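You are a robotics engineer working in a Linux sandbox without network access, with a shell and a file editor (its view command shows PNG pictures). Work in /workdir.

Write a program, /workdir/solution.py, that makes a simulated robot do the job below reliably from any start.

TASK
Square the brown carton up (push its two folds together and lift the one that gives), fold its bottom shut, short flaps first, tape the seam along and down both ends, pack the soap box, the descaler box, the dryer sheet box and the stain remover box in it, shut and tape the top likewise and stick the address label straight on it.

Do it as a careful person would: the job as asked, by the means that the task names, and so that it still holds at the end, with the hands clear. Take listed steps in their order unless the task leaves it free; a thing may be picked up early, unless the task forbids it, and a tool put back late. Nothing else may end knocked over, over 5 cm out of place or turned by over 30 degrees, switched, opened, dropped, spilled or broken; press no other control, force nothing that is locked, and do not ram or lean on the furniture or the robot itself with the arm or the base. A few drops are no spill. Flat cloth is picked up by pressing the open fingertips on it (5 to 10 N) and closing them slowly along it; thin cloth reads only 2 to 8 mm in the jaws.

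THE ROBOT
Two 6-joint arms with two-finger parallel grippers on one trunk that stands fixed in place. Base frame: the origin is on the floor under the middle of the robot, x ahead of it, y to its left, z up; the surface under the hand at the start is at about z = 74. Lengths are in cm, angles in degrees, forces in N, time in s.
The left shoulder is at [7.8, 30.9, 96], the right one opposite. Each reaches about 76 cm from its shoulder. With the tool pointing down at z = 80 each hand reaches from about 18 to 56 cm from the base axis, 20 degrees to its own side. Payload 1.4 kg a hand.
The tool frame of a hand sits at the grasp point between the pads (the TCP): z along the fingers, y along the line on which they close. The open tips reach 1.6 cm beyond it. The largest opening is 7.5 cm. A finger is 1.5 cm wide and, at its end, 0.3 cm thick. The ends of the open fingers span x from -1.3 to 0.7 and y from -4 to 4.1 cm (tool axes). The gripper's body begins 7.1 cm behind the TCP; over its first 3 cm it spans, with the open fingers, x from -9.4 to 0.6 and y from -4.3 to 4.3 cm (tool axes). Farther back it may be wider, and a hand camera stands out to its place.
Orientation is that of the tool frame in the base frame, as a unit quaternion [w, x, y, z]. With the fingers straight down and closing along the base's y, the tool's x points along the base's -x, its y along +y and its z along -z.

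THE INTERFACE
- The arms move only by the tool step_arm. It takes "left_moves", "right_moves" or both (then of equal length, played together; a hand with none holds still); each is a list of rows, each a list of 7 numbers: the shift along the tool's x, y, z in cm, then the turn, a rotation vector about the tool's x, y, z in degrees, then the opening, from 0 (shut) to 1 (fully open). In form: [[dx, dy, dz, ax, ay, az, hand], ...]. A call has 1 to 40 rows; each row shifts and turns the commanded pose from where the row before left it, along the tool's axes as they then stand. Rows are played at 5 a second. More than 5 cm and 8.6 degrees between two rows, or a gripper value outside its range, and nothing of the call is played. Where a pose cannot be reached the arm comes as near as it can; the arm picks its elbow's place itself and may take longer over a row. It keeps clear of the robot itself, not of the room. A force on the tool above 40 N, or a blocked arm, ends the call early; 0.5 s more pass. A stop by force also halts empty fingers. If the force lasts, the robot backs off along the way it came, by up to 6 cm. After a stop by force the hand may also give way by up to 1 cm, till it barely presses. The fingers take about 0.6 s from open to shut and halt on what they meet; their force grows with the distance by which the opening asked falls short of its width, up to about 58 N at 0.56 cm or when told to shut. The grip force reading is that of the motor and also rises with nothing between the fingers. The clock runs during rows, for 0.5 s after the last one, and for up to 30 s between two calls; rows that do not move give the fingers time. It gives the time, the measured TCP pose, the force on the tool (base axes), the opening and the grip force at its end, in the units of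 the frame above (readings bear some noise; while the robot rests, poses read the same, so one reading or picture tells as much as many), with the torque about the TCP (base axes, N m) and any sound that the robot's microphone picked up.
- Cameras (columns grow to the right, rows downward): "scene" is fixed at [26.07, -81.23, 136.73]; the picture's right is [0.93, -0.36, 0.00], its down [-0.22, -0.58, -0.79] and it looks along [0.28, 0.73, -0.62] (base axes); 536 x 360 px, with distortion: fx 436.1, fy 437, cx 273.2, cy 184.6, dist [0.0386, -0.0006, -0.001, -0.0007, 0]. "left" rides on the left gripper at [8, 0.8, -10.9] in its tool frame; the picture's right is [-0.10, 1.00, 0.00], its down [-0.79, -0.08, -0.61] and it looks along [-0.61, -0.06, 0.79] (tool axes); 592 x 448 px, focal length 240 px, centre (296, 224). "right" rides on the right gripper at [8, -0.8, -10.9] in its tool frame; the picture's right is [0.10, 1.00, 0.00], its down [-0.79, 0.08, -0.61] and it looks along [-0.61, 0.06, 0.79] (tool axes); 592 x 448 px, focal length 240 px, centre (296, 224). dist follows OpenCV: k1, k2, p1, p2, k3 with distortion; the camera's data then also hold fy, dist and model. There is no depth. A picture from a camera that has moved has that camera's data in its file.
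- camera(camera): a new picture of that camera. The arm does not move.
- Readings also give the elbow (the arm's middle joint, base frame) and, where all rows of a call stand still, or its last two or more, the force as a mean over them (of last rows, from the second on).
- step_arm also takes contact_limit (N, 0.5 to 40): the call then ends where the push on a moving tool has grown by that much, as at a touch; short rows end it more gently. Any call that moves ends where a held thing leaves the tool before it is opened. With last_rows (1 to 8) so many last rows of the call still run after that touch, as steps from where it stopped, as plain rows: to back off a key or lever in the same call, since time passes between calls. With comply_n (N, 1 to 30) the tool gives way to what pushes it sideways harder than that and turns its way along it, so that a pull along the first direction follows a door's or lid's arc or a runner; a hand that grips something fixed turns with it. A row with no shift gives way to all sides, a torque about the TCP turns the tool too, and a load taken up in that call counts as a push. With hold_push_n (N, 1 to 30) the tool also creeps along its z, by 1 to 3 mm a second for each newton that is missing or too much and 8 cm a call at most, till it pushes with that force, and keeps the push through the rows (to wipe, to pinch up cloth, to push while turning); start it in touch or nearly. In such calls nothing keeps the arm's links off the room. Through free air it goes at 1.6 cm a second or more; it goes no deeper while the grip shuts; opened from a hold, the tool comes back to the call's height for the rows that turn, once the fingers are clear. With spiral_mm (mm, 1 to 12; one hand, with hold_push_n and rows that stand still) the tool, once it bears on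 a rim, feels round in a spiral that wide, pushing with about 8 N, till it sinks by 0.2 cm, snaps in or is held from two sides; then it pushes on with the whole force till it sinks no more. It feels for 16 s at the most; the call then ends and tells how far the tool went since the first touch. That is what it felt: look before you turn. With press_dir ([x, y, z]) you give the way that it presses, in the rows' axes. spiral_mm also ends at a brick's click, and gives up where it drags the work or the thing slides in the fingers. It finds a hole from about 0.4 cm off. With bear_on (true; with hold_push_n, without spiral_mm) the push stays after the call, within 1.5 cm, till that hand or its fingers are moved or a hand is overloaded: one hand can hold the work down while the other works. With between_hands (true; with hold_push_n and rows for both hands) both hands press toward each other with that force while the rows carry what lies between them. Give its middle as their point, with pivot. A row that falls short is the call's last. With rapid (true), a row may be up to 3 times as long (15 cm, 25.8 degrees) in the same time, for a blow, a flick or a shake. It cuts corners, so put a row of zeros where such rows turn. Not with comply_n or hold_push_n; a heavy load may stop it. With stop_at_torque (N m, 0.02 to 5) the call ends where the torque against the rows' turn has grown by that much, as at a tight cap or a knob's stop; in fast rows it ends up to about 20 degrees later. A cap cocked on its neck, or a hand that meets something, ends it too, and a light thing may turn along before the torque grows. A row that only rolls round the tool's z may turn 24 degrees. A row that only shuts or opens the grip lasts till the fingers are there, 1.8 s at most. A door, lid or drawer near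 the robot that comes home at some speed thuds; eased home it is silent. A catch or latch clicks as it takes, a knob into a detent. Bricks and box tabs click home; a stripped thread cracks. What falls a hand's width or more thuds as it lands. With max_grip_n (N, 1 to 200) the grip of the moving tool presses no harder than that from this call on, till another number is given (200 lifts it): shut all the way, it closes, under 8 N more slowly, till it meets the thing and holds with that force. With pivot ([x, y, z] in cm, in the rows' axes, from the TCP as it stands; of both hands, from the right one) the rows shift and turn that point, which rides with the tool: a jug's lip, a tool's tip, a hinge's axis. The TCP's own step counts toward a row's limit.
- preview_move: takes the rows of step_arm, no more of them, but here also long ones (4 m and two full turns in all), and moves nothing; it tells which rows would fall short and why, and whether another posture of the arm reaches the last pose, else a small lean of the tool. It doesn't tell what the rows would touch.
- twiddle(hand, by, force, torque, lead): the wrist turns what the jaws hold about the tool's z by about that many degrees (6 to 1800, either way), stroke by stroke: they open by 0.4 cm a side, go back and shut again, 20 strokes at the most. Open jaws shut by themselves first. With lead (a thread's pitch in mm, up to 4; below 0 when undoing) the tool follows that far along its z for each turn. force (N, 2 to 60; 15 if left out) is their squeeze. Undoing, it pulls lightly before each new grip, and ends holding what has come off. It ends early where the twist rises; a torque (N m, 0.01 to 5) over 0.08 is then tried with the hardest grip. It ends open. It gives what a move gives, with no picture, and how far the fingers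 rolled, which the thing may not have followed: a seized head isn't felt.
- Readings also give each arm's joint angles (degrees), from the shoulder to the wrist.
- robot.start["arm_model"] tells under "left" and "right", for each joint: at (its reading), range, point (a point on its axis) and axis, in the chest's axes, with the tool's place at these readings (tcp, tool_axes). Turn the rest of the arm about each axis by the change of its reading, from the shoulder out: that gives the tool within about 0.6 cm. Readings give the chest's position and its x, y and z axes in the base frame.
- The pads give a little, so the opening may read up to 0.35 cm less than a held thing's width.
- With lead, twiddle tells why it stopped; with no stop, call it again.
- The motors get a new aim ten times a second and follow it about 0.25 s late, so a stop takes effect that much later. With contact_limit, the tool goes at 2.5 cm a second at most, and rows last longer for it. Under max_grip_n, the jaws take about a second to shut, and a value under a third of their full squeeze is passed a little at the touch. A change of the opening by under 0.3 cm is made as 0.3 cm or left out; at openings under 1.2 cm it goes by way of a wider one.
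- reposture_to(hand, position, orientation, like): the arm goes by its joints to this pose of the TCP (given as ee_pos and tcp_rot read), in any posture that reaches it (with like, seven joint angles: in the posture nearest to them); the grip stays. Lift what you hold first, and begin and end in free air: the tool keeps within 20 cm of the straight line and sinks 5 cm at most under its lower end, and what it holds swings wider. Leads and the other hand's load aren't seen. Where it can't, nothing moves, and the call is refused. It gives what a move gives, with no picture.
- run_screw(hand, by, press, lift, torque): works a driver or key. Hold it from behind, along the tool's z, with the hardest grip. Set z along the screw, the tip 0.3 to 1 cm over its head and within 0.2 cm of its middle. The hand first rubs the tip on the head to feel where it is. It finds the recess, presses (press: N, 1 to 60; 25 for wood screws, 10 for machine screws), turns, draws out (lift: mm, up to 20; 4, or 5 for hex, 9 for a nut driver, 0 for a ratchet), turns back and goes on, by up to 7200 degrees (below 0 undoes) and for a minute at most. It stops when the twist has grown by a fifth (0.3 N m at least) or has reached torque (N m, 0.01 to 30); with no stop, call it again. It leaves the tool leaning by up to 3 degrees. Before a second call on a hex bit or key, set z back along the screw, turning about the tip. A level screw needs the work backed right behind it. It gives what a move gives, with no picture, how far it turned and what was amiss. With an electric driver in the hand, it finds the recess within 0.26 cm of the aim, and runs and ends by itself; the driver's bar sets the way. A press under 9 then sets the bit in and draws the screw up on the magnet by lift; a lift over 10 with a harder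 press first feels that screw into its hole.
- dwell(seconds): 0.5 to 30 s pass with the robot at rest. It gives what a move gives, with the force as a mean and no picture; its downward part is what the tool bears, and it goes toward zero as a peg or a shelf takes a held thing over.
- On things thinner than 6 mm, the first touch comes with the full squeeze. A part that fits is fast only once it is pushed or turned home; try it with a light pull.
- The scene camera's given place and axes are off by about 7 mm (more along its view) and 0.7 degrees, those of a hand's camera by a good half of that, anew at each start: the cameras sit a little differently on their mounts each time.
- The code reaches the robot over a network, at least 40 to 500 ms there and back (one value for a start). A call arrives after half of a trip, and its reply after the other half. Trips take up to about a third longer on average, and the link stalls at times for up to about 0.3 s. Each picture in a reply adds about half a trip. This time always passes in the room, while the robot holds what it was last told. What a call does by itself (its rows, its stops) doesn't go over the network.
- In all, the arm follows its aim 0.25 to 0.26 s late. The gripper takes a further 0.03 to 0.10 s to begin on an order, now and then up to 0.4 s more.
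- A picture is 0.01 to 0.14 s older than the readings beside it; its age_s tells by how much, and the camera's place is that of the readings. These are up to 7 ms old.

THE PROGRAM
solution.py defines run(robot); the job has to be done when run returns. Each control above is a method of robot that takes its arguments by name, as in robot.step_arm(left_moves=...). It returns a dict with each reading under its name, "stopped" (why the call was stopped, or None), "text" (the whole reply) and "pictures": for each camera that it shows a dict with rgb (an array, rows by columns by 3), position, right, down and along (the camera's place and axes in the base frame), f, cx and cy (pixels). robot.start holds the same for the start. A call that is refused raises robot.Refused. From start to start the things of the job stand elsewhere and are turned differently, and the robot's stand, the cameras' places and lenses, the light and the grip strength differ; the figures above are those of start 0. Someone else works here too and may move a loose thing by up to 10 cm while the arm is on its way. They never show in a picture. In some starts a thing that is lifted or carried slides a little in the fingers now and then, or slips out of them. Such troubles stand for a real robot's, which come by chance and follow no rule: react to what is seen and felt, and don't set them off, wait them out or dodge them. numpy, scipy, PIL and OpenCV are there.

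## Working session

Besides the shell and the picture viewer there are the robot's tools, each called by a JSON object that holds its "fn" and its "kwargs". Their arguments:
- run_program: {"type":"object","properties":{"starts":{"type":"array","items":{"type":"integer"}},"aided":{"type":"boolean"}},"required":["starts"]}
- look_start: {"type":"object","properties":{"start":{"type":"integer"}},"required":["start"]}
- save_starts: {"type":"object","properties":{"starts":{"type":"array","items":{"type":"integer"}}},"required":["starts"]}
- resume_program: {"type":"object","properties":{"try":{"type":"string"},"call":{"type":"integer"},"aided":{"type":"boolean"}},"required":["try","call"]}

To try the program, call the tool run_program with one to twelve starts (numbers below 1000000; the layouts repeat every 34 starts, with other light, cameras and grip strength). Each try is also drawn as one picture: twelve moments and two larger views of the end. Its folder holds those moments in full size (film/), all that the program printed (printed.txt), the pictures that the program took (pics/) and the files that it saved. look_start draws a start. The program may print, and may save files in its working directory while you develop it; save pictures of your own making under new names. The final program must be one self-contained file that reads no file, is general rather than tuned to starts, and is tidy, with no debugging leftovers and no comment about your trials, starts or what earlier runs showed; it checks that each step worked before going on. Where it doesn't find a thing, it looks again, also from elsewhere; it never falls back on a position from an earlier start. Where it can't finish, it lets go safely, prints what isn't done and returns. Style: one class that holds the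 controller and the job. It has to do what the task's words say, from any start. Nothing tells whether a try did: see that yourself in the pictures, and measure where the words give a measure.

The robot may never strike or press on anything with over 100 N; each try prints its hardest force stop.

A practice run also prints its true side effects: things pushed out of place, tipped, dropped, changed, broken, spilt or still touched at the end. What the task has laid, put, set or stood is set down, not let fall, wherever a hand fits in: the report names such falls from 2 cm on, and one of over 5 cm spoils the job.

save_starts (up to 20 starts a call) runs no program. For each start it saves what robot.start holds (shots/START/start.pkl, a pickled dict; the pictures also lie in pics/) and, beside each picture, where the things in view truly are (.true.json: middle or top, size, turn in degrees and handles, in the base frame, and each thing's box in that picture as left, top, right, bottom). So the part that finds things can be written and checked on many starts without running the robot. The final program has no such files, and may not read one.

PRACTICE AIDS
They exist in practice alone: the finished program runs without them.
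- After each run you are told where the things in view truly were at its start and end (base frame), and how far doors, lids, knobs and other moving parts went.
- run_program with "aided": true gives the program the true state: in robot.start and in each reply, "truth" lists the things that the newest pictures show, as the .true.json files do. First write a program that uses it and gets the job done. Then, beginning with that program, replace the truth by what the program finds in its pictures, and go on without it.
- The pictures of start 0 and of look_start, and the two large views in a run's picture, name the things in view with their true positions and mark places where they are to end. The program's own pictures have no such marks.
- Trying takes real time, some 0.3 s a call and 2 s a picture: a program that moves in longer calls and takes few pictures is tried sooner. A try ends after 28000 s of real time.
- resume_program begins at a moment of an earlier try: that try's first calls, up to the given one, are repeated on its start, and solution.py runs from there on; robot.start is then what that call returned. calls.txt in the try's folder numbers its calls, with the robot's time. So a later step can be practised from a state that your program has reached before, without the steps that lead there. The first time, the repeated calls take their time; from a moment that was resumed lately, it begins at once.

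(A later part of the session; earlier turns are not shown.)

```bash
cd /workdir; sed -n 330,680p src/e_job.py
```

```text
            self.grip(LEFT, 0, max_grip_n=200)
        raise RuntimeError('the far flap was missed')

    def fold_right_flap(self):
        def tool(a):
            return (self.axes @ down(np.interp(a, (40, 80), (-30, -8)), np.interp(a, (25, 70), (50, 36))),
                    np.interp(a, (40, 90), (-3, 0.6)))

        for attempt in range(4):
            self.hold_far_flap()
            held = (self.tip(LEFT), self.aim(LEFT)[1], ZERO)
            self.travel(RIGHT, self.at(-15, -4, 9), self.axes @ down(-35, 50), 0)
            self.glance(LEFT, RIGHT)
            self.reach(RIGHT, (self.at(-11.8, -3, 5.9),))
            hinge = self.at(-HALF_LONG, -1.5, 0) + 1.5 * self.axes[:, 1]
            if self.fold(RIGHT, hinge, self.axes[:, 0], tool, 104, lambda a: held) > 88:
                return
            self.move(left=held[:2], right=[(self.tip(RIGHT) + self.axes @ vec(-3, 0, 4), tool(30)[0]), (self.at(-15, -4, 9), None)], step=2)
        raise RuntimeError('the right flap stuck')

    def roll_far_flap(self, angle):
        return pushing(LEFT, *self.far_flap_grip(angle), -4 * Z, -42 * self.axes[:, 0])

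    def fold_far_flap(self):
        """Tipped a little, the far flap keeps one short flap down while the other is pressed; then it goes over both."""
        tool, u, end = self.axes @ down(-8, 36), self.axes[:, 0], -1
        for attempt in range(5):
            for angle in ((30, 47) if attempt else (20,)):
                self.move(left=self.roll_far_flap(angle), step=1, turn=4, wait=1)
                self.trace(f'tipped {self.far_flap_angle():.0f}')
                if self.far_flap_angle() < angle - 8 or self.gap(LEFT) > 0.5:
                    self.move(left=self.roll_far_flap(20), step=1, turn=4)
                    break
            else:
                if attempt:
                    self.move(right=[(self.at(5 * end, 0.6, 3), tool), (self.at(0, 2, 9), self.axes @ down(-30, 40))], step=2)
                    self.set_carton(upper=(86, 86, 45, 0))
                    return
            self.move(right=[(self.at(5 * end, 0.6, 5.5), tool), (self.at(-5.5 * end, 0.6, 5.5), None)], step=2)
            end = -end
            self.fold(RIGHT, self.at(HALF_LONG * end, 0, 0), -u * end, lambda a: (tool, -0.6 * end), 99,
                      lambda a: (*self.far_flap_grip(18), -36 * u), force=4, ease=20, angle=54)
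        raise RuntimeError('the far flap stuck')

    def turn_for_taping(self):
        """Turn the carton by its far flap, so that each hand has its own side of the seam."""
        self.travel(RIGHT, vec(self.spot[0] - 6, self.spot[1] - 20, 99), down(20, 35), 1)
        start, yaw = self.centre, heading(self.axes[:, 0])
        goal = vec(self.spot[0] + 1, self.spot[1], start[2])
        way = []
        for t in (0.25, 0.5, 0.75, 1):
            self.set_carton(start + (goal - start) * t, rot(Z, yaw + (TAPE_YAW - yaw) * t))
            way.append(pushing(LEFT, *self.far_flap_grip(45), ZERO, -25 * self.axes[:, 0]))
        self.move(left=way, step=1.5, turn=4, wait=2)
        self.see_carton([RIGHT])

    def fold_near_flap(self):
        """Push the near flap flat while the far one gives way to it, and keep it there."""
        def tool(a):
            return self.axes @ down(-58, np.interp(a, (30, 80), (50, 38))), 0

        def giving_way(a):
            angle = np.interp(a, (35, 65), (64, 42))
            return (*self.far_flap_grip(angle), -self.axes[:, 0] * (angle - 35))

        for attempt in range(3):
            self.hold_far_flap()
            self.travel(RIGHT, self.at(-2.5, 11, 9), tool(0)[0], 0)
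            self.move(left=self.roll_far_flap(64), step=1, turn=4)
            self.reach(RIGHT, (self.at(-1.5, 9, 6.5),))
            if self.fold(RIGHT, self.at(-1.5, 7.5, 0.35), -self.axes[:, 1], tool, 90, giving_way, force=4, ease=20) > 74:
                return
            self.move(right=[(self.tip(RIGHT) + self.axes @ vec(0, 3, 3), tool(0)[0]), (self.at(-2.5, 11, 9), None)], step=2)
            self.see_carton([RIGHT], flaps=[(60, 20)])
        raise RuntimeError('the near flap stuck')

    def shut_far_flap(self):
        """The left hand lets go of the far flap and takes over the holding of both long flaps."""
        self.move(left=self.far_flap_grip(37), step=1, turn=4)
        self.grip(LEFT, 0.3)
        self.move(left=[self.far_flap_grip(37, 13), (self.at(15, -3, 7), self.axes @ down(180, 55), 1)])
        self.press_long_flaps(-1.2)
        self.move(right=[(self.tip(RIGHT) + Z, self.pose(RIGHT)[1]), (self.at(-6, 6, 7), None)], step=2)
        self.set_carton(upper=SHUT)

    def press_long_flaps(self, v):
        """Come down on the long flaps with the left hand's jaws across the seam, starting so far to the near side."""
        across, aside = self.axes @ down(180, 42), ZERO
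        self.move(left=(self.at(8, v, 8.5), across, 1))
        self.reach(LEFT, (self.at(HOLD, v, 6.5),))
        for shift, height, opening, force in ((0.8, 4.4, 1, 1), (0.4, 3.4, 1, 4), (0, 2.2, 0.85, 8), (0, 0.9, 0.45, 16)):
            goal = self.at(HOLD, shift * v, height)
            self.move(left=(*pushing(LEFT, goal + aside, across, -force * (Z + 0.2 * self.axes[:, 0]), max_lag=11), opening), step=1, wait=1)
            aside = aside + 0.8 * self.axes[:, 1] * ((goal - self.tip(LEFT)) @ self.axes[:, 1])

    # ------------------------------------------------------------------ taping

    def set_gun(self, x, y, yaw):
        """Note where the gun's roll lies and the heading from its handle to its head."""
        self.gun = vec(x, y, yaw)
        for name, (middle, half) in GUN_PARTS.items():
            self.obstacles[name] = (*self.on_gun(middle), half)

    def on_gun(self, point, axes=np.eye(3), pose=None):
        """A point and axes of the lying gun, in the base frame."""
        x, y, yaw = self.gun if pose is None else pose
        frame = rot(Z, yaw)
        return vec(x, y, TABLE + GUN_HEIGHT) + (point - ROLL) @ frame.T, frame @ axes

    def gun_trouble(self, grip, pose):
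        """How awkward it is for the right hand to take the lying gun in this grip; inf where it cannot."""
        p, axes = self.on_gun(*GUN_GRIPS[grip], pose)
        q, margin = self.posture(RIGHT, p, axes)
        margin = min(margin, self.posture(RIGHT, p - 6 * axes[:, 2], axes)[1] + 4)
        if margin < 4 or self.clearance(RIGHT, q, 1, (*GUN_PARTS, 'table', 'arm')) < 0.5:
            return np.inf
        others = [box for name, box in self.obstacles.items() if name not in GUN_PARTS]
        room = (box_distance(self.on_gun(GUN_BALLS[:, :3], pose=pose)[0], *others) - GUN_BALLS[:, 3]).min()
        borne = sample(self.on_table, (pose + 6 * RING - GRID[0, 0])[:, 1::-1]).mean()
        return 0.02 * max(0, 18 - margin)**2 + 2 * max(0, 2.5 - room)**2 + 60 * (1 - borne)

    def plan_gun_way(self, arrival):
        """The easiest way to move the lying gun, as a list of (grip, pose); arrival gives the cost of ending so."""
        turns = round(360 / GUN_STEP[2])
        x, y, yaw = map(round, (self.gun - self.gun_home) / GUN_STEP)
        first, troubles = (x, y, yaw % turns), {}
        queue = [(0, False, [(grip, *first)]) for grip in range(len(GUN_GRIPS))]

        def held(node):
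            return node[0], self.gun if node[1:] == first else self.gun_home + GUN_STEP * node[1:]

        while queue:
            cost, arrived, way = heapq.heappop(queue)
            grip, x, y, yaw = node = way[-1]
            if arrived:
                return [held(node) for node in way]
            if node in troubles:
                continue
            trouble = troubles[node] = self.gun_trouble(*held(node))
            if trouble == np.inf:
                continue
            cost += trouble * (0.5 if len(way) > 1 and way[-2][0] == grip else 2)
            steps = [((i * i + j * j + k * k)**0.5 * (1.3 if grip else 1), (grip, x + i, y + j, (yaw + k) % turns))
                     for i, j, k in product((-1, 0, 1), repeat=3)]
            for more, onward in steps + [(9 + trouble, (other, x, y, yaw)) for other in range(len(GUN_GRIPS))]:
                if onward not in troubles:
                    heapq.heappush(queue, (cost + more, False, way + [onward]))
            if (more := arrival(*held(node))) < np.inf:
                heapq.heappush(queue, (cost + more + trouble, True, way))
        raise RuntimeError('the tape gun is out of reach')

    def gun_aim(self, roller, gun_axes, force=ZERO, borne=1):
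        """Aim for the roller of the held gun; the hand bears this share of its weight."""
        axes = gun_axes @ self.held_gun.T
        weight = Z * GUN_WEIGHT * borne
        return pushing(RIGHT, roller, axes, force + weight, np.cross(gun_axes @ (GUN_MASS_CENTRE - ROLLER), weight), self.roller)

    def over_table(self, rise, borne=1):
        """Aim that holds the gun flat, so high over where it is noted to lie."""
        return self.gun_aim(*self.on_gun(ROLLER + rise * Z), borne=borne)

    def grasp_gun(self, grip):
        """Look at the gun from close by and take its handle. False if it lies elsewhere or was missed."""
        expected, (p, axes) = self.gun, self.on_gun(*grip)
        above = self.need(RIGHT, [(0.3 * (10 - back) + 0.2 * abs(aside), p - back * axes[:, 2] + aside * axes[:, 0])
                                  for back in (10, 8, 6) for aside in (0, 3, -3)], lambda p: [(p, axes, 1)], GUN_PARTS)
        self.travel(RIGHT, above, axes, 1)
        self.see_gun()
        if norm(wrap(self.gun - expected) / GUN_STEP) > 0.7:
            return False
        p, axes = self.on_gun(*grip)
        self.reach(RIGHT, (p - 5 * axes[:, 2], axes), (p, None))
        self.grip(RIGHT, 0, max_grip_n=200)
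        self.held_gun = grip[1].T
        self.roller = self.held_gun @ (ROLLER - grip[0]) + TIP
        if 1.7 < self.gap(RIGHT) < 2.7:
            self.load[RIGHT] = np.column_stack([(GUN_BALLS[:, :3] - ROLLER) @ self.held_gun.T + self.roller, GUN_BALLS[:, 3]])
            return True
        self.release_gun()
        return False

    def release_gun(self):
        self.load[RIGHT] = EMPTY
        self.set_gun(*self.gun)
        self.grip(RIGHT, 1)
        self.move(right=(self.tip(RIGHT) - 7 * self.aim(RIGHT)[1][:, 2], None))

    def lay_gun_down(self):
        self.move(right=[self.over_table(0.5), self.over_table(0, 0)], point=self.roller, step=1, wait=2)
        self.release_gun()

    def bring_gun(self, arrival):
        """Move the gun, close over the table and changing grips as needed, to where arrival is cheapest; it ends in the hand."""
        for attempt in range(12):
            way = self.plan_gun_way(arrival)
            grip, aims = way[0][0], []
            self.trace('gun way ' + ' '.join(f'{g}:{pose}' for (g, pose), (h, _) in zip(way, way[1:] + [(-1, 0)]) if g != h))
            if not self.grasp_gun(GUN_GRIPS[grip]):
                continue
            leg = list(takewhile(lambda held: held[0] == grip, way))
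            for _, pose in leg:
                self.set_gun(*pose)
                aims.append(self.over_table(0.3, 0.7) if grip else self.over_table(2.5))
            try:
                self.move(right=aims, point=self.roller, step=2.5, turn=5, wait=1)
            except Lost:
                self.find_gun()
                continue
            if len(leg) == len(way):
                return
            self.lay_gun_down()
        raise RuntimeError('the tape gun could not be taken')

    def take_gun(self):
        """Bring the gun beside the carton's right end and stand it up there, in front of that wall."""
        start = self.at(-HALF_LONG - 6.5, 0, -4), working_gun(heading(self.axes[:, 0]), 10)

        def arrival(grip, pose):
            if grip or (norm(self.on_gun(GUN_BALLS[:, :3], pose=pose)[0][:, :2] - self.spot) - GUN_BALLS[:, 3]).min() < 16:
                return np.inf
            return 0.3 * abs(wrap(pose[2] - heading(start[1][:, 2]))) + 0.3 * norm((self.on_gun(GUN_GRIPS[0][0], pose=pose)[0] - start[0])[:2])

        for attempt in range(4):
            self.bring_gun(arrival)
            for name in GUN_PARTS:
                del self.obstacles[name]
            try:
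                self.move(right=self.over_table(5), point=self.roller, step=2)
                return self.travel(RIGHT, *self.gun_aim(*start), point=self.roller, speed=0.7)
            except Lost:
                self.find_gun()
        raise RuntimeError('the tape gun could not be held')

    def put_gun_down(self):
        self.travel(RIGHT, *self.over_table(5), point=self.roller, speed=0.7)
        self.lay_gun_down()

    def roll(self, *way):
        """Lead the roller through (u, w, lean, push along u, push down), making good what the tape holds back."""
        for u, w, lean, along, onto in way:
            goal, push = self.at(u, 0, LID + w), self.axes[:, 0] * along - Z * onto
            free = np.eye(3) - np.outer(push, push) / max(push @ push, 1e-9)
            self.drag = free @ self.drag
            for attempt in range(3):
                aim = self.gun_aim(goal + self.drag, working_gun(heading(self.axes[:, 0]), lean), push)
                self.move(right=aim, point=self.roller, step=0.8, wait=1)
                error = free @ (goal - self.tip(RIGHT, self.roller))
                self.drag = np.clip(self.drag + 0.7 * error, -3, 3)
                if norm(error) < 0.6:
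                    break

    def hold_long_flaps(self):
        """See to it that the left hand holds both long flaps shut."""
        for attempt in range(4):
            if norm(self.tip(LEFT) - self.at(HOLD, 0, 0.9)) < 3:
                if self.see_seam():
                    return
                self.move(left=[(self.tip(LEFT) + Z, self.axes @ down(180, 42)), (self.at(8, 0, 9), None, 1)], step=2)
                self.see_carton([LEFT], flaps=[TENT[2:], SHUT[2:]])
            self.travel(LEFT, self.at(8, 0, 10), self.axes @ down(180, 42), 1)
            self.press_long_flaps(0)
        raise RuntimeError('the long flaps did not shut')

    def tape(self):
        """Tape the upper seam, if need be again, until the tape shows all along it and on both ends."""
        for attempt in range(4):
            try:
                self.tape_seam()
            except RuntimeError as trouble:
                self.trace(f'TROUBLE {trouble}')
                self.free_hands(LEFT, RIGHT)
                self.find_gun()
            if self.see_tape():
                return
        raise RuntimeError('the tape does not cover the seam and both ends')

    def tape_seam(self):
        """Roll tape up the right end, along the seam and down the left end."""
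        self.take_gun()
        wall, self.drag = HALF_LONG + 1.45, ZERO
        self.hold_long_flaps()
        across = self.axes @ down(180, 42)
        self.roll((-wall - 1, -4.5, 10, 0, 0), (-wall, -4.5, 10, 5.5, 0), (-wall, -3, 14, 5.5, 0), (-wall, -1.5, 18, 5.5, 0), (-wall, -1, 20, 1, 0),
                  (-wall, 2.2, 25, 0, 0), (-9.8, 2.2, 25, 0, 0), (-9.8, 1.3, 25, 0, 4), (-7.5, 1.3, 25, 0, 6), (-5, 1.3, 25, 0, 6))
        self.move(left=[(self.at(HOLD, 0, 1.2), across), (self.at(9.5, 0, 2.4), None), (self.at(17, -2, 3.5), None, 0)], step=2)
        beside = self.axes @ down(132, 60, -60)
        self.travel(LEFT, self.at(7, -5.6, 4), beside)
        self.move(left=[(self.at(7, -5.6, 1.5), None), pushing(LEFT, self.at(7, -5.6, 0.8), beside, -12 * Z, max_lag=11)], step=1, wait=1)
        self.roll((-1, 1.3, 36, 0, 6), (3, 1.3, 44, 0, 6), (7, 1.3, 48, 0, 6), (10, 1.3, 48, 0, 5),
                  (wall + 0.7, 1, 48, 0, 0), (wall + 0.7, -1.2, 48, 0, 0),
                  (wall, -1.2, 48, -5.5, 0), (wall, -2.5, 48, -5.5, 0), (wall, -3.8, 48, -5.5, 0), (wall, -5, 48, -5.5, 0))
        self.drag = ZERO
        self.roll((wall, -5, 48, -1, 0), (wall + 2, -5, 48, 0, 0), (wall + 10, -4, 42, 0, 0), (wall + 7, 2, 40, 0, 0), (wall - 2, 5, 35, 0, 0))
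        self.move(left=[(self.at(7, -5.6, 2.6), beside), (self.at(12, -10, 6), None)])
        self.put_gun_down()

    # ------------------------------------------------------------------ turning over

    def carry(self, way, overhang=0):
        """Take the carton between the fingertips, by its short walls, and lead it through the states
        (middle between the tips, yaw, turn of the hands about that line, squeeze, push down)."""
        sides, tools, fix = {LEFT: 1, RIGHT: -1}, {}, {LEFT: ZERO, RIGHT: ZERO}

        def place(hand, middle, yaw, out=0):
            under = max(0, -sides[hand] * overhang)  # under a wall that leans over, the tip sits higher and comes from farther out
            rise = 0.06 * under + max(0, 1.5 * (out - 1.5))
            return middle + rot(Z, yaw) @ X * sides[hand] * (HALF_LONG + 0.7 + out + sin(under) * (rise + out)) + Z * rise

        def hold(hand, tool, middle, yaw, turn, squeeze=0, weight=0, out=0):
            p, axes = place(hand, middle, yaw, out), rot(Z, yaw) @ rot(X, turn) @ tool
            if squeeze:
                p, axes = pushing(hand, p, axes, -rot(Z, yaw) @ X * sides[hand] * squeeze - Z * weight / 2, max_lag=12)
            return p + fix[hand] * bool(squeeze), axes, 0

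        def go(*states, wait=0):
            self.move(**{hand: [hold(hand, tools[hand], *state) for state in states] for hand in sides}, step=1, turn=4, wait=wait)
            middle, yaw = states[-1][:2]
            for hand in sides:
                error = place(hand, middle, yaw) - self.tip(hand)
                fix[hand] = np.clip(fix[hand] + 0.5 * rot(Z, yaw) @ (error @ rot(Z, yaw) * vec(0, 1, 1)), -2, 2)

        first, last = (*way[0][:3], 0, 0), (*way[-1][:3], 0, 0)
        for hand, side in sides.items():
            options = [(0.05 * abs(lean - 42) + 0.03 * abs(ahead) + 0.02 * abs(roll),
                        rot(Y, side * (lean - 0.7 * side * overhang)) @ rot(X, -ahead) @ down(-90, 0, roll))
                       for lean in (42, 34, 50, 58) for ahead in (0, 15, -15, 30, 45, 60) for roll in (0, -25, 25, -50, 50)]
            tests = [(*first, 4), (*last, 4)] + way[::-1]
            tools[hand] = self.choose(hand, options, lambda tool: (hold(hand, tool, *state) for state in tests),
                                      ignore=('carton', 'arm'), room=min(2.5, way[0][0][2] - TABLE - 0.3))
            if tools[hand] is None:
                raise RuntimeError(f'the {hand} hand cannot reach the side of the carton')
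        for hand in sides:
            self.travel(hand, *hold(hand, tools[hand], *first, 4))
        go((*first, 1.5), first, (*first[:3], 2), wait=1)
        for state in way:
            go(state, wait=1)
        go(last, (*last, 1.5), (*last, 4))

    def shift(self, place, yaw, height):
        """Set the carton down at another place and heading, holding it at this height."""
        start, end, start_yaw = vec(*self.centre[:2], TABLE + height), vec(*place, TABLE + height), heading(self.axes[:, 0])
        way = [(start + (end - start) * t + Z * lift, start_yaw + (yaw - start_yaw) * t, 0, 6)
               for t, lift in ((0, 0), (0.05, 0.7), (0.5, 0.7), (1, 0.7), (1, 0))]
        self.carry(way)
        self.set_carton(vec(*place, self.centre[2]), rot(Z, yaw - start_yaw) @ self.axes)
        self.see_carton()

    def turn_over(self):
        """Lift the carton by the rim of its open end, so that it swings round and hangs with that end up."""
        self.shift(self.spot, FOLD_YAW, 11.5)
        rim = 3.9
```

```bash
cd /workdir; sed -n 680,970p src/e_job.py
```

```text
        rim = 3.9
        for attempt in range(3):
            yaw, start = heading(self.axes[:, 0]), self.centre + self.axes[:, 2] * (rim if self.upper == OPEN else -rim)
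            lowest = CARD + HALF_HIGH + rim
            way = [(start, yaw, -25, 4), (start, yaw, -25, 7)]
            way += [(vec(*(start + (vec(*self.spot, 0) - start) * t)[:2], TABLE + height), yaw + (FOLD_YAW - yaw) * t, 40 * t - 25, 7, push)
                    for t, height, push in ((0.3, 10.5, 0), (0.6, 12.5, 0), (1, 15, 0), (1, 15, 0), (1, 12, 0), (1, lowest + 0.8, 0), (1, lowest, 2))]
            self.carry(way)
            self.set_carton(vec(*self.spot, TABLE + lowest - rim), rot(Z, FOLD_YAW), upper=OPEN, lower=SHUT)
            self.see_how_it_lies()
            if self.upper == OPEN and self.axes[2, 2] > 0.5:
                return
        raise RuntimeError('the carton did not turn over')

    # ------------------------------------------------------------------ the boxes

    def set_box(self, name, place, yaw, size=None):
        if size is not None:
            self.sizes[name] = size
        self.obstacles[name] = (vec(*place[:2], TABLE + self.sizes[name][2] / 2), rot(Z, yaw), self.sizes[name] / 2)

    def box_grips(self, packing):
        """Ways to take a box: (cost, (tip's place along the box, tilt, its heading, misalignment, lean across))."""
        if packing:
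            return [(0, (-2.3, -23, turn, 0, 0)) for turn in (0, 180)]
        return [(0.03 * abs(tilt - 10) + 0.3 * abs(along) + 0.004 * skew**2 + 0.008 * lean**2, (along, tilt, turn, skew, lean))
                for along in (0.5, -1.5, 2) for tilt in (10, 25, 40, 53) for turn in (0, 180)
                for skew in (0, 15, -15, 30, -30) for lean in (0, 12, -12, 24, -24)]

    def box_poses(self, name, centre, frame, grip):
        """Tip poses above and at a box, and the box's pose in the hand once the jaws have aligned it."""
        along, tilt, turn, skew, lean = grip
        _, width, height = self.sizes[name]
        held = frame @ rot(Z, turn + skew) @ rot(X, lean)
        axes = held @ down(0, tilt)
        rise = max(1.6, height - 2, 0.6 + 0.03 * tilt) + 0.02 * abs(lean)
        tip = centre + frame @ rot(Z, turn) @ X * along + Z * (rise - height / 2)
        opening = min(1, (width + 2.2 + 0.06 * (abs(skew) + abs(lean))) / 7.5)
        back = Z * 7 if tilt < 30 else Z * 5 - 4 * axes[:, 2]
        return [(tip + back, axes, opening), (tip, axes, opening)], (axes.T @ (centre - tip) * vec(1, 0, 1), axes.T @ held)

    def plan_grasp(self, hand, name, packing=False, pose=None):
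        centre, frame = pose or self.obstacles[name][:2]
        return self.choose(hand, self.box_grips(packing), lambda grip: self.box_poses(name, centre, frame, grip)[0][::-1],
                           ignore=(name, 'arm'), room=0.6)

    def take_box(self, hand, name, packing=False):
        """Grasp and lift a box. Returns its pose in the hand, or None if that did not work."""
        for look in range(3):
            grip = self.plan_grasp(hand, name, packing)
            if grip is None:
                return None
            planned = self.obstacles[name][0]
            p, axes, opening = self.box_poses(name, *self.obstacles[name][:2], grip)[0][0]
            self.travel(hand, *self.need(hand, [(1, (p, axes, opening)), (0, (p + 3 * Z, axes, opening))], lambda pose: [pose], (name, 'arm')))
            self.see_box(hand, name)
            if norm(self.obstacles[name][0] - planned) < 2 and norm(self.tip(hand) - p) < 5:
                break
        grip = self.plan_grasp(hand, name, packing) or grip
        (above, at), (offset, turn) = self.box_poses(name, *self.obstacles[name][:2], grip)
        self.move(**{hand: above})
        self.reach(hand, (at[0] + 0.45 * (above[0] - at[0]),), at)
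        self.grip(hand, 0, max_grip_n=BOX_GRIP)
        self.move(**{hand: [(at[0] + 3 * Z, None), (above[0], None)]}, step=2)
        if abs(self.gap(hand) - self.sizes[name][1]) > 0.7:
            if self.reading[hand + '_gripper_force'] > 4 and self.gap(hand) > 1:
                self.move(**{hand: (at[0], None)}, step=2)
            self.grip(hand, 1)
            self.move(**{hand: above[:2]}, step=2)
            return None
        del self.obstacles[name]
        self.load[hand] = np.array([[*(TIP + offset + turn[:, 0] * side * 2), 3.2] for side in (-1, 1)])
        return offset, turn

    def drop_pose(self, held, centre, frame, opening=0):
        axes = frame @ held[1].T
        return centre - axes @ held[0], axes, opening

    def let_go(self, hand, name, spare):
        self.load[hand] = EMPTY
        self.move(**{hand: (None, None, (self.sizes[name][1] + spare) / 7.5)}, wait=3)

    def move_box(self, hand, name, places):
        """Take a box to the best of the (cost, (x, y, yaw)) places that is free."""
        held = self.take_box(hand, name)
        if held is None:
            return False
        height, opening = TABLE + self.sizes[name][2] / 2 + 0.3, min(1, (self.sizes[name][1] + 2) / 7.5)

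        def poses(place):
            return [self.drop_pose(held, vec(*place[:2], height + rise), rot(Z, place[2]), opening) for rise in (0, 7)]

        place = self.choose(hand, [(cost, (x, y, yaw + turn)) for cost, (x, y, yaw) in places for turn in (0, 180)],
                            poses, ignore=('table', 'arm'), room=1)
        if place is None:
            raise RuntimeError(f'there is no free place for the {name}')
        at, above = poses(place)
        self.travel(hand, *above[:2])
        self.reach(hand, at[:2])
        self.let_go(hand, name, 2)
        self.set_box(name, place, place[2])
        self.move(**{hand: (above[0] + 2 * Z, None)}, step=2)
        return True

    def outline_of(self, name, pose=None):
        """Points round a box's foot."""
        centre, axes = pose or self.obstacles[name][:2]
        return centre + (FOOT * self.sizes[name] / 2) @ axes.T

    def needed_space(self):
        """Blocks of the space in which the carton is squared up, moved and turned."""
        yaw, u = heading(self.axes[:, 0]), self.axes[:, 0]
        start, goal = vec(*self.centre[:2], TABLE) + 7.5 * u, vec(*self.spot, TABLE)
        space = [(start + 13 * u, rot(Z, yaw), vec(4.5, 5, 9))] + [(goal, rot(Z, a), vec(12.5, 10, 9)) for a in (FOLD_YAW, TAPE_YAW)]
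        space.append((vec(*self.folding_spot[:2], TABLE), rot(Z, FOLD_YAW), vec(14.5, 10, 9)))
        for t in np.linspace(0, 1, 5):
            middle, frame = start + (vec(*self.lying_spot, TABLE) - start) * t, rot(Z, yaw + (FOLD_YAW - yaw) * t)
            space += [(middle, frame, vec(11.5, 13.4, 9)), (middle + 13 * frame[:, 0], frame, vec(4.5, 4.5, 9))]
        return space

    def free_places(self, name, xs, ys, yaws, keep_off=()):
        """(cost, place) for the places on the bare table that leave room round the box."""
        places, others = [], [box for other, box in self.obstacles.items() if other != name]
        for place in ((x, y, yaw) for x in xs for y in ys for yaw in yaws if x > self.table_edge + 5):
            foot = self.outline_of(name, (vec(*place[:2], TABLE + 0.5), rot(Z, place[2])))
            room = box_distance(foot, *others).min()
            if room > 1.5 and foot[:, 0].min() > self.table_edge + 1 and (not keep_off or box_distance(foot, *keep_off).min() > 1):
                places.append((0.6 * max(0, 4 - room)**2 + 0.3 * max(0, self.table_edge + 9 - place[0]), place))
        return places

    def grasp_cost(self, hand, name, packing=False, pose=None):
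        self.plan_grasp(hand, name, packing, pose)
        return self.chosen_cost

    def clear_space(self):
        """Set aside the boxes that are in the way, or that the standing carton would put out of reach."""
        space, flat = self.needed_space(), self.obstacles['carton']
        standing = (vec(*self.spot, TABLE + 9), np.eye(3), vec(8, 11, 9))
        for attempt in range(16):
            self.obstacles['carton'] = standing
            waiting = [name for name in BOXES if box_distance(self.outline_of(name), *space).min() < 0
                       or (self.obstacles[name][0][1] < 0 and min(self.grasp_cost(hand, name) for hand in OTHER) > 6)]
            self.obstacles['carton'] = flat
            if not waiting:
                return
            cost, hand, name = min((self.grasp_cost(hand, name) + 4 * (hand == RIGHT), hand, name) for hand in OTHER for name in waiting)
            here = self.obstacles[name][0]
            places = self.free_places(name, range(26, 58, 3), range(-2, 40, 3), range(-60, 61, 30), space)
            self.fetch(hand, name, lambda: self.move_box(hand, name, [(cost + 0.03 * norm(place[:2] - here[:2]), place) for cost, place in places]))
        raise RuntimeError('the boxes could not be set aside')

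    def fetch(self, hand, name, action):
        """Do something with a box; if it has left the fingers on the way, find it again."""
        self.park(OTHER[hand])
        try:
            action()
        except RuntimeError:
            if len(self.load[hand]) == 0 or self.gap(hand) > 3:
                raise
            self.load[hand] = EMPTY
            self.grip(hand, 1)
            self.find_box(name)

    def handover_places(self, name):
        """Places beside the carton from which the right hand can take a box for packing."""
        places = []
        for cost, place in self.free_places(name, range(26, 53, 3), range(-6, 10, 3), (-30, -45, -15, 0, 15)):
            pose = (vec(*place[:2], TABLE + self.sizes[name][2] / 2), rot(Z, place[2]))
            if self.grasp_cost(RIGHT, name, True, pose) < 2.5:
                places.append((cost + self.chosen_cost + 0.05 * abs(place[1]), place))
        return places

    def put_in(self, name, end, side):
        """Lower a box into one quarter of the carton, the hand leaning towards the carton's middle."""
        held = self.take_box(RIGHT, name, packing=True)
        if held is None:
            return
        _, width, height = self.sizes[name]
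        along = self.axes @ rot(Z, 90 + 90 * end)

        def pose(u, v, rise, lean):
            frame = along @ rot(X, -lean * side * end)
            corner = self.centre + self.axes @ vec(u * end, v * side, 0)
            corner[2] = TABLE + FLOOR + rise
            return self.drop_pose(held, corner + frame @ vec(0, -side * end * width / 2, height / 2), frame)[:2]

        edge, lean = (0.2, 2) if side > 0 else (1.4, 20)
        way = [pose(3.2, -width / 2, 18.5, -14 * side), pose(3.2, 0.8 * (side > 0) - width / 2, 8, -3 * side), pose(5.1, edge, 5, lean), pose(5.1, edge, 0.4, lean)]
        self.travel(RIGHT, *way[0])
        self.move(right=way[1:], step=1.2, turn=5, wait=1)
        self.let_go(RIGHT, name, 0.9)
        self.move(right=way[-2::-1], step=1.5, turn=5)
        self.see_carton()

    def pack(self):
        slots = dict(zip(BOXES, [(1, -1), (1, 1), (-1, -1), (-1, 1)]))
        for attempt in range(30):
            waiting = [name for name in BOXES if name in self.obstacles]
            if not waiting:
                return
            ready = [name for name in waiting if self.obstacles[name][0][1] < 12 and self.grasp_cost(RIGHT, name, True) < 4]
            if ready:
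                self.fetch(RIGHT, ready[0], lambda: self.put_in(ready[0], *slots[ready[0]]))
                continue
            cost, hand, name = min((self.grasp_cost(hand, name) + 4 * (hand == RIGHT) + 0.5 * waiting.index(name), hand, name)
                                   for hand in OTHER for name in waiting)
            self.fetch(hand, name, lambda: self.move_box(hand, name, self.handover_places(name)))
        raise RuntimeError('not all boxes could be packed')

    def park(self, hand):
        p, axes = PARKED[hand]
        if norm(self.tip(hand) - p) > 3:
            self.travel(hand, p, axes, 1)

    # ------------------------------------------------------------------ the label

    def set_label(self, x, y, yaw):
        self.label = (vec(x, y, TABLE + LABEL_HEIGHT), yaw)
        self.obstacles['feeder'] = (self.label[0] + rot(Z, yaw) @ FEEDER[0], rot(Z, yaw), FEEDER[1])

    def take_label(self):
        """Pinch the end of the label that stands out of the feeder and peel it off."""
        goal, laid = self.at(LABEL[0] / 2 - 1.6, LABEL_SIDE, LID + 1), self.axes @ rot(Z, 180)
        options = [(0.1 * abs(pitch - 25) + 0.05 * abs(swing), rot(Y, pitch) @ rot(Z, swing) @ down(0, 90, roll))
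                   for pitch in (25, 32, 40, 50) for swing in (0, 20, -20, 40, -40) for roll in (90, -90)]

        def on_label(x, z=0):
            return self.label[0] + rot(Z, self.label[1]) @ vec(x + 1.6 - LABEL[0] / 2, 0, z)

        def poses(tool):
            axes = rot(Z, self.label[1]) @ tool
            return [(on_label(0) - 4 * axes[:, 2], axes, 0.45), (on_label(0), axes, 0.45), (goal, laid @ tool, 0)]

        self.label_tool = self.need(LEFT, options, poses, ignore=('feeder', 'carton', 'arm'))
        for look in range(3):
            before = poses(self.label_tool)[0]
            self.travel(LEFT, *before)
            self.see_label()
            if norm(poses(self.label_tool)[0][0] - self.tip(LEFT)) < 2:
                break
        self.reach(LEFT, *poses(self.label_tool)[:2], step=1)
        self.grip(LEFT, 0, max_grip_n=200)
        self.move(left=[(on_label(x, z), None) for x, z in ((-1, 1), (-4, 3), (-9, 10))], step=1)
        self.load[LEFT] = np.array([[*(TIP + self.label_tool.T @ vec(*p)), 3.8] for p in ((3, 0, -1.5), (6, 0, -4.5))])

    def stick_label(self):
        """Let the label's free end down on the lid, lay the rest and press it on all over."""
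        axes, free = self.axes @ rot(Z, 180) @ self.label_tool, LABEL[0] - 1.6

        def held(rise, back=0):
            return self.at(np.sqrt(free**2 - min(rise, 7)**2) - LABEL[0] / 2 + back, LABEL_SIDE, LID + rise), axes

        options = [(0.02 * abs(tilt - 30) + 0.01 * abs(yaw + 30), self.axes @ down(yaw, tilt))
                   for tilt in (15, 30, 45) for yaw in range(-120, 1, 30)]
        tool = self.choose(RIGHT, options, lambda axes: [(self.at(u, LABEL_SIDE, w), axes, 0) for u, w in ((-13, 6), (5, 1))],
                           ignore=('carton', 'arm'))

        def dab(u, v, opening):
            above = (self.at(u, LABEL_SIDE + v, LID + 1.3), tool, opening)
            return [above, (*pushing(RIGHT, self.at(u, LABEL_SIDE + v, LID + 0.1), tool, -7 * Z), opening)] + [(None, None)] * 2 + [above]

        self.travel(RIGHT, self.at(-13, LABEL_SIDE, 6), tool, 0)
        self.travel(LEFT, *held(11))
        self.load[LEFT] = EMPTY
        self.move(left=[held(rise) for rise in (7, 5.5, 4, 2.5, 1.5)], step=0.8, wait=1)
        self.move(right=[(self.at(-5, LABEL_SIDE, 4), None)] + dab(-4.8, 0, 0) + dab(-3.2, 0, 0) + dab(-1.6, 0, 0)[:-1], step=1)
        self.move(left=(*held(1.6), 0.2), wait=2)
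        self.move(left=[held(1.6, 3), held(3, 8)], step=1)
        self.move(left=held(8, 14))
        self.move(right=dab(-1.6, 0, 0)[-1:] + [p for u in np.arange(0, 5, 1.6) for p in dab(u, 0, 0)], step=1.2)
        self.move(right=(self.at(-12, LABEL_SIDE, 10), None))

    def return_gun(self):
        def arrival(grip, pose):
            return 0 if norm((pose - self.gun_home)[:2]) < 1.5 and abs(wrap(pose[2] - self.gun_home[2])) < 8 else np.inf

        self.bring_gun(arrival)
        self.lay_gun_down()

    def free_hands(self, *hands):
        """Let go and draw back from the work."""
        for hand in hands:
            if len(self.load[hand]) and hand == RIGHT and 'handle' not in self.obstacles:
                self.put_gun_down()
            elif self.clearance(hand, self.joints(hand), self.command[hand][2], ('arm',)) < 1.5:
                self.move(**{hand: (self.tip(hand), self.pose(hand)[1], max(0.4, self.command[hand][2]))}, wait=1)
                self.move(**{hand: (self.tip(hand) + (6 * Z - 4 * self.pose(hand)[1][:, 2]) * (self.tip(hand)[2] < 100), None)}, step=2)
```

```bash
cd /workdir; cat src/d_vision.py
```

```text
    # ------------------------------------------------------------------ looking

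    def view(self, camera, picture):
        """A picture with its colours, its camera and the part of it that the robot leaves open."""
        logs = np.log(cv2.GaussianBlur(np.asarray(picture['rgb'], np.float32), (0, 0), 0.7) + 6)
        view = SimpleNamespace(
            camera=camera, light=logs.mean(-1), evidence={}, position=vec(*picture['position']),
            axes=np.column_stack([picture['right'], picture['down'], picture['along']]),
            focal=vec(picture['f'], picture.get('fy', picture['f'])), middle=vec(picture['cx'], picture['cy']) - 0.5,
            bulge=picture.get('dist', [0])[0], links=np.zeros((6, 30)), play=np.repeat((0.05, 0.03), 3))
        view.pivot = view.position
        if camera != 'scene':
            tcp, axes = self.read_pose(camera)
            view.pivot, view.play = tcp, np.repeat((0.4, 0.15), 3)
            view.links[:, OFFSETS[camera]] = jacobian(camera, inverse(camera, tcp, axes)[0])
        swing = np.radians(np.cross(view.axes.T, view.pivot - view.position).T)
        view.links[:, MOUNTS[camera]] = np.block([[view.axes, np.zeros((3, 3))], [swing, view.axes]])
        view.nudge = view.links @ self.errors.mean

        tint = logs[..., [0, 2]] - logs[..., 1:2]
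        table = project(view, GRID[22:52, 17:108].reshape(-1, 3))
        samples = np.column_stack([sample(np.ascontiguousarray(plane), table) for plane in (tint[..., 0], tint[..., 1], view.light)])
        samples = samples[(norm(samples[:, :2] - TABLE_TINT - self.casts.get(camera, 0)) < 0.11) & (samples[:, 2] > 4)]
        if len(samples) > 200:
            self.casts.setdefault(camera, np.median(samples[:, :2], 0) - TABLE_TINT)
        view.level = np.median(samples[:, 2]) if len(samples) > 30 else 4.75
        tint = tint - self.casts.get(camera, 0)
        view.saturation, view.hue = norm(tint), heading(np.moveaxis(tint, -1, 0))

        solids = []
        for hand in OTHER:
            tcp, axes = self.pose(hand)
            if hand == camera:
                finger = FINGER + Y * self.gap(hand) / 2
                solids += [tcp + part @ axes.T for part in (finger, finger * vec(1, -1, 1), PALM)]
                continue
            for centre, radius in zip(*self.balls(hand, inverse(hand, tcp, axes)[0], self.gap(hand) / 7.5)):
                if (centre - view.position) @ view.axes[:, 2] > radius:
                    solids.append(centre + (radius + 1) * RING @ view.axes.T)
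        view.open = 1 - cv2.dilate(cover(view, solids), np.ones((9, 9)))
        return view

    def look(self, *cameras):
        return [self.view(camera, self.robot.camera(camera=camera)['pictures'][camera]) for camera in cameras]

    def go_and_look(self, hand, attempt=0, tilt=45, distance=22, height=101):
        """Bring a free hand to where its camera sees its own end of the carton; each attempt tries another side."""
        target = self.centre
        facing = (heading(self.axes[:, 0]) - 40 if hand == RIGHT else heading(target - MOUNT[hand]) - 15) + (0, -25, 20)[attempt % 3]
        options = [(0.05 * abs(turn) + 0.1 * abs(nearer),
                    (vec(*target[:2], height) - rot(Z, facing + turn) @ X * (distance - nearer), down(facing + turn, tilt - nearer)))
                   for turn in range(-60, 61, 15) for nearer in (0, 6, -6, -12)]
        pose = self.choose(hand, options, lambda pose: [(*pose, 1)], room=3)
        if pose is not None and norm(self.tip(hand) - pose[0]) > 2:
            self.travel(hand, *pose, 1)

    def look_round(self, attempt=0):
        """Pictures of the whole table, from both hands and from the scene camera."""
        views = []
        self.free_hands(LEFT, RIGHT)
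        for places, tilt in (({RIGHT: -45, LEFT: 3}, 24), ({LEFT: 24, RIGHT: -18}, 38)):
            for hand, y in places.items():
                y += (0, 7, -7)[attempt % 3]
                self.travel(hand, vec(26 + tilt / 6 + 3 * attempt, y, 103), down((y - MOUNT[hand][1]) / 4, tilt), 1)
            views += self.look(LEFT, RIGHT, 'scene')
        return views

    def trust(self, fit, least):
        """Whether enough of a fit's outline was found. A good fit also tells how the cameras sit."""
        if fit and fit.found > 0.7:
            self.learn(*fit.lesson)
        return bool(fit) and fit.found > least

    def seek(self, views, colour, shapes, height, side, yaws):
        """Find a thing anywhere on the table: the best fit of its shapes round the patches of its colour."""
        def patches(view, colour, width):
            picture = (share(view, colour) * view.open).astype(np.float32)
            return cv2.GaussianBlur(sample(picture, project(view, GRID + Z * height)), (0, 0), width)

        maps = [patches(view, colour, side / 2.5) for view in views]
        if colour in COMPANIONS:
            maps = [np.sqrt(own * patches(view, COMPANIONS[colour], 4)) for own, view in zip(maps, views)]
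        density, fits = np.mean(maps, 0) * self.on_table, []
        for attempt in range(4):
            cell = np.unravel_index(density.argmax(), density.shape)
            if density[cell] < 0.01 or any(fit.found > 0.6 for fit in fits):
                break
            density = density * (norm(GRID - GRID[cell]) > side + 1)
            for variant, shape in enumerate(shapes):
                fits.append(locate(views, self.errors, colour, shape, [vec(*GRID[cell][:2], yaw) for yaw in yaws], (5, 5, 20), min(10, side)))
                fits[-1].variant = variant
        return max(fits, key=lambda fit: fit.found, default=None)

    def find(self, what, views, *wanted, least=0.4):
        """Seek a thing in these pictures and then in new ones, from other places."""
        for attempt in range(3):
            fit = self.seek(views if views and not attempt else self.look_round(attempt), *wanted)
            if self.trust(fit, least):
                return fit
        raise RuntimeError(f'the {what} was not found')

    def find_flat_carton(self, views=None):
        self.set_carton(vec(45, 0, 0), rot(Z, 90) @ rot(X, -90), FLAT_SKEW, OPEN, OPEN)
        shape = [lambda values: self.carton_shape((*values, FLAT_SKEW, 0, 0))]
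        self.take_carton_pose(*self.find('flat carton', views, 'carton', shape, 0.5, 18, range(40, 141, 10), least=0.55).values, FLAT_SKEW)

    def find_gun(self, views=None):
        """Seek the gun in these pictures or, to begin with, from above the right part of the table."""
        if not views:
            self.set_gun(*self.gun)
            self.free_hands(RIGHT)
            self.travel(RIGHT, vec(36, self.gun_home[1] / 2 - 24, 102), down(-8, 22), 1)
        self.set_gun(*self.find('tape gun', views or self.look(RIGHT, 'scene'), 'gun', [gun_shape], 5, 6, range(-30, 330, 10), least=0.5).values)

    def find_box(self, name, views=None):
        sizes = [BOXES[name][order] for order in ([[0, 1, 2]] if views else [[0, 1, 2], [0, 2, 1], [1, 2, 0]])]
        fit = self.find(name, views, name, [lying(size) for size in sizes], 2, 5, range(0, 180, 20), least=0.45)
        self.set_box(name, fit.values, fit.values[2], sizes[fit.variant])

    def find_label(self, views=None):
        self.set_label(*self.find('label', views, 'label', [label_shape], LABEL_HEIGHT, 7, range(-45, 46, 15)).values)

    def bare_table(self, views):
        return np.max([sample(evidence(view, 'table'), project(view, GRID)) for view in views], 0) > 0.5

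    def survey(self):
        """Find the table, the things of the job and what else stands about."""
        first = [self.view(camera, picture) for camera, picture in self.robot.start['pictures'].items()]
        views = self.look_round()
        bare = cv2.morphologyEx(self.bare_table(views).astype(np.uint8), cv2.MORPH_OPEN, np.ones((5, 5)))
        outlines = cv2.findContours(bare, cv2.RETR_EXTERNAL, cv2.CHAIN_APPROX_SIMPLE)[0]
        corners = np.vstack([part for part in outlines if cv2.contourArea(part) > 100])
        self.on_table = cv2.fillConvexPoly(0 * bare, cv2.convexHull(corners), 1).astype(np.float32)
        self.find_flat_carton(views)
        self.find_gun(views)
        self.find_label(views)
        for name in BOXES:
            self.find_box(name, views)
        for view in first + views:
            view.nudge = view.links @ self.errors.mean
        things = [block(centre, axes, half + 1.5) for centre, axes, half in self.obstacles.values()]
        xs, ys, bare = GRID[:, 0, 0], GRID[0, :, 1], self.bare_table(first + views)
        strange = ~bare & (np.max([sample(view.open * (1 - cover(view, things)), project(view, GRID)) for view in views], 0) > 0.9)
        middle = np.abs(ys + 15) < 42
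        self.table_edge = xs[(bare[:, middle].mean(1) > 0.35).argmax()]
        back = min(xs[(xs > self.table_edge + 30) & (strange[:, middle].sum(1) > 18)], default=xs[-1])
        left = min(ys[(ys > 20) & (strange[(xs > self.table_edge + 3) & (xs < back - 4)].sum(0) > 2)], default=ys[-1])
        self.obstacles['back'] = (vec(back + 20, 0, TABLE), np.eye(3), vec(20, 100, 27))
        self.obstacles['left'] = (vec(self.table_edge + 30, left + 20, TABLE), np.eye(3), vec(30, 20, 7))
        self.gun_home = self.gun
        self.choose_spot()

    def carton_shape(self, values):
        """Walls and flaps of the carton, from its place, heading, skew and the upper long flaps' angles."""
        x, y, yaw, skew, far, near = values
        across, plates = rot(Z, -skew) @ Y, []
        long, short = CREASES
        walls = [(X * long, across, short, SHORT_HINGE), (-X * long, -across, short, SHORT_HINGE),
                 (-across * short, X, long, HALF_HIGH), (across * short, -X, long, HALF_HIGH)]
        for (middle, along, half, hinge), upper, lower in zip(walls, (*self.upper[:2], far, near), self.lower):
            inward = vec(-along[1], along[0], 0)
            plates.append(block(middle - inward * CARD / 2, np.column_stack([along, inward, Z]), vec(half, CARD / 2, hinge)))
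            for end, angle in ((1, upper), (-1, lower)):
                ray, inner = (inward * sin(a) + end * Z * cos(a) for a in (angle, angle + 90))
                plates.append(block(middle + end * Z * hinge + (ray * FLAP - inner * CARD) / 2,
                                    np.column_stack([along, inner, ray]), vec(half - 0.25, CARD / 2, FLAP / 2)))
        centre, axes = self.carton_pose(x, y, yaw, skew)
        return [centre + plate @ axes.T for plate in plates]

    def carton_pose(self, x, y, yaw, skew):
        """Centre and axes of the carton, resting on the table the way it does."""
        if self.axes[2, 2] < 0.5:
            height = CARD + CREASES[1] * cos(skew)
        else:
            height = HALF_HIGH + (CARD if self.lower == SHUT else FLAP)
        return vec(x, y, TABLE + height), rot(Z, yaw - heading(self.axes[:, 0])) @ self.axes

    def take_carton_pose(self, x, y, yaw, skew):
        self.set_carton(*self.carton_pose(x, y, yaw, skew), skew)

    def fit_carton(self, views, radius, skews=(0,), flaps=None):
        yaw = heading(self.axes[:, 0])
        guesses = [vec(*self.centre[:2], yaw + turn, self.skew + skew, *angles)
                   for turn in ((0, -12, 12, -24, 24) if radius > 5 else (0,)) for skew in skews for angles in flaps or [self.upper[2:]]]
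        loose = 12 if 10 < self.upper[2] < 80 or flaps else 3
        skew = 0.1 if self.skew == FLAT_SKEW else 2 if max(self.upper + self.lower) > 60 else 10
        return locate(views, self.errors, 'carton', self.carton_shape, guesses, (4, 4, 10, skew, loose, loose), radius)

    def look_at_carton(self, hands=(LEFT, RIGHT), attempt=0):
        for hand in hands:
            self.go_and_look(hand, attempt)
        return self.look('scene', *hands)

    def see_carton(self, hands=(LEFT, RIGHT), skews=(0,), flaps=None, views=None):
        """Find the carton about where it is expected. Returns the views that show it."""
        for attempt in range(3):
            views = views if views and not attempt else self.look_at_carton(hands, attempt)
            for radius in (4, 12):
                fit = self.fit_carton(views, radius, (0, -12, 12, -24, 24) if attempt and max(self.upper + self.lower) < 60 else skews, flaps)
                if self.trust(fit, 0.6):
                    self.take_carton_pose(*fit.values[:4])
                    if flaps or 10 < self.upper[2] < 80:
                        self.set_carton(upper=SHUT if fit.values[4:].min() > 70 else (*TENT[:2], *fit.values[4:]))
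                    return fit.views
        raise RuntimeError('the carton is not standing as it should')

    def see_how_it_lies(self):
        """Find the carton with one end taped, whether it stands or lies; the tape tells which end that is."""
        centre, frame = self.centre, self.axes
        for attempt in range(3):
            views, results = self.look_at_carton(attempt=attempt), []
            for pitch, ends in product((0, -90), ((OPEN, SHUT), (SHUT, OPEN))):
                self.set_carton(centre, frame @ rot(X, pitch), 0, *ends)
                fit = self.fit_carton(views, 8)
                self.take_carton_pose(*fit.values[:4])
                legs = self.tape_found(fit.views, 1 if self.upper == SHUT else -1)[0, 1:]
                results.append((fit.found + 0.15 * (sum(legs) + (not results)), fit, (self.centre, self.axes, self.skew, *ends)))
                self.trace(f'lies {pitch} {ends[0][0]} q{fit.found:.2f} {vec(*legs)}')
                if results[-1][0] > 1.05:
                    break
            score, fit, state = max(results, key=lambda result: result[0])
            self.set_carton(*state)
            if score > 0.75 and self.trust(fit, 0.6):
                return
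        raise RuntimeError('the carton is not standing as it should')

    def tape_found(self, views, end=1):
        """Shares of the seam and of the left and right leg, at this end of the carton, that show tape and that show none."""
        strips = [(Z * end, [vec(u, 0, end * (HALF_HIGH + 0.3)) for u in np.linspace(-9.5, 9.5, 14)])]
        strips += [(X * side, [vec(side * (HALF_LONG + 0.2), 0, end * (HALF_HIGH - w)) for w in (0.6, 1.2, 1.8, 2.4, 3)]) for side in (1, -1)]
        shares = []
        for normal, strip in strips:
            points = self.centre + (vec(*strip)[:, None] + vec(-0.8, 0.8, -5, 5)[:, None] * Y) @ self.axes.T
            taped, seen = np.zeros((2, len(strip)), bool)
            for view in views:
                sight = view.position - points.mean((0, 1))
                facing = sight @ self.axes @ normal / norm(sight)
                if facing > 0.15:
                    colour, light, free = (sample(np.float32(plane), project(view, points)) for plane in (view.saturation, view.light, view.open))
                    card, card_light, free = np.median(colour[:, 2:]), np.median(light[:, 2:]), free.min(1) > 0.9
                    deeper = colour[:, :2].min(1) > max(0.5, card + 0.1)
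                    shining = (colour[:, :2].max(1) < card - 0.05) & (light[:, :2].min(1) > card_light + 0.15)
                    taped |= free & (deeper | shining)
                    seen |= free & (facing > 0.3)
            shares.append((taped.mean(), (seen & ~taped).mean()))
        return vec(*shares).T

    def see_tape(self):
        """Whether tape shows all along the upper seam and on both ends."""
        views = []
        for attempt in range(3):
            p, axes = self.need(RIGHT, [(0.04 * abs(turn + 62) + 0.05 * abs(tilt - 20) + 0.2 * abs(v - 3),
                                         (self.at(-21 + 2 * attempt, v - 3 * attempt, 9), self.axes @ down(turn, tilt)))
                                        for turn in (-50, -62, -74, -86) for tilt in (10, 20, 30) for v in (3, 7, 11)], lambda pose: [(*pose, 1)])
            self.travel(RIGHT, p, axes, 1)
            self.go_and_look(LEFT, attempt, height=self.at(0, 0, 13)[2], distance=19, tilt=38)
            views += self.see_carton(flaps=[SHUT[2:], TENT[2:]], views=self.look('scene', LEFT, RIGHT))
            taped, bare = self.tape_found(views)
            self.trace(f'tape {taped} bare {bare}')
            if taped.min() > 0.7 or (attempt and bare.max() > 0.35):
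                break
        return bare.max() < 0.35 and self.upper == SHUT

    def glance(self, *cameras):
        """Update the carton's pose from where the cameras happen to be. False if they do not show it."""
        fit = self.fit_carton(self.look(*cameras, 'scene'), 4)
        if not self.trust(fit, 0.6):
            return False
        self.take_carton_pose(*fit.values[:4])
        return True

    def see_seam(self):
        """Whether both long flaps lie flat under the left hand: no card shows where they would stand."""
        fit = self.fit_carton(self.look(LEFT, 'scene'), 3, flaps=[(90, 90), (45, 75), (75, 46)])
        if fit.found < 0.55:
            return False
        self.take_carton_pose(*fit.values[:4])
        view, standing = fit.views[0], False
        beside = view.open * (1 - cv2.dilate(cover(view, self.carton_shape((*fit.values[:4], 90, 90))), np.ones((9, 9))))
        for side in (-1, 1):
            pixels = project(view, vec(*[self.at(u, side * (HALF_SHORT - r * sin(a)), LID + r * cos(a))
                                         for a in (46, 54) for u in range(-4, 11) for r in range(1, 7)]))
            card = sample(np.float32(share(view, 'carton')), pixels)[sample(beside, pixels) > 0.9]
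            standing |= card.sum() > 0.75 * len(card) + 1
        self.set_carton(upper=TENT if standing else SHUT)
        return not standing

    def see_again(self, hand, colour, shape, values, least):
        """Place and heading of a thing that the hand is about to take, or None if it is not there."""
        views = self.look(hand, 'scene')
        for radius, turns in ((3, (0,)), (12, range(-45, 46, 15))):
            fit = locate(views, self.errors, colour, shape, [vec(*values) + turn * Z for turn in turns], (3, 3, 15), radius)
            if fit.doubt[:2].max() < 1 and self.trust(fit, least):
                return fit.values
        return None

    def see_gun(self):
        values = self.see_again(RIGHT, 'gun', gun_shape, self.gun, 0.5)
        if values is None:
            self.find_gun()
        else:
            self.set_gun(*values)

    def see_box(self, hand, name):
        centre, axes, _ = self.obstacles[name]
        values = self.see_again(hand, name, lying(self.sizes[name]), (*centre[:2], heading(axes[:, 0])), 0.5)
        if values is None:
            self.find_box(name)
        else:
            self.set_box(name, values, values[2])

    def see_label(self):
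        values = self.see_again(LEFT, 'label', label_shape, (*self.label[0][:2], self.label[1]), 0.45)
        if values is None:
            self.find_label()
        else:
            self.set_label(*values)
```

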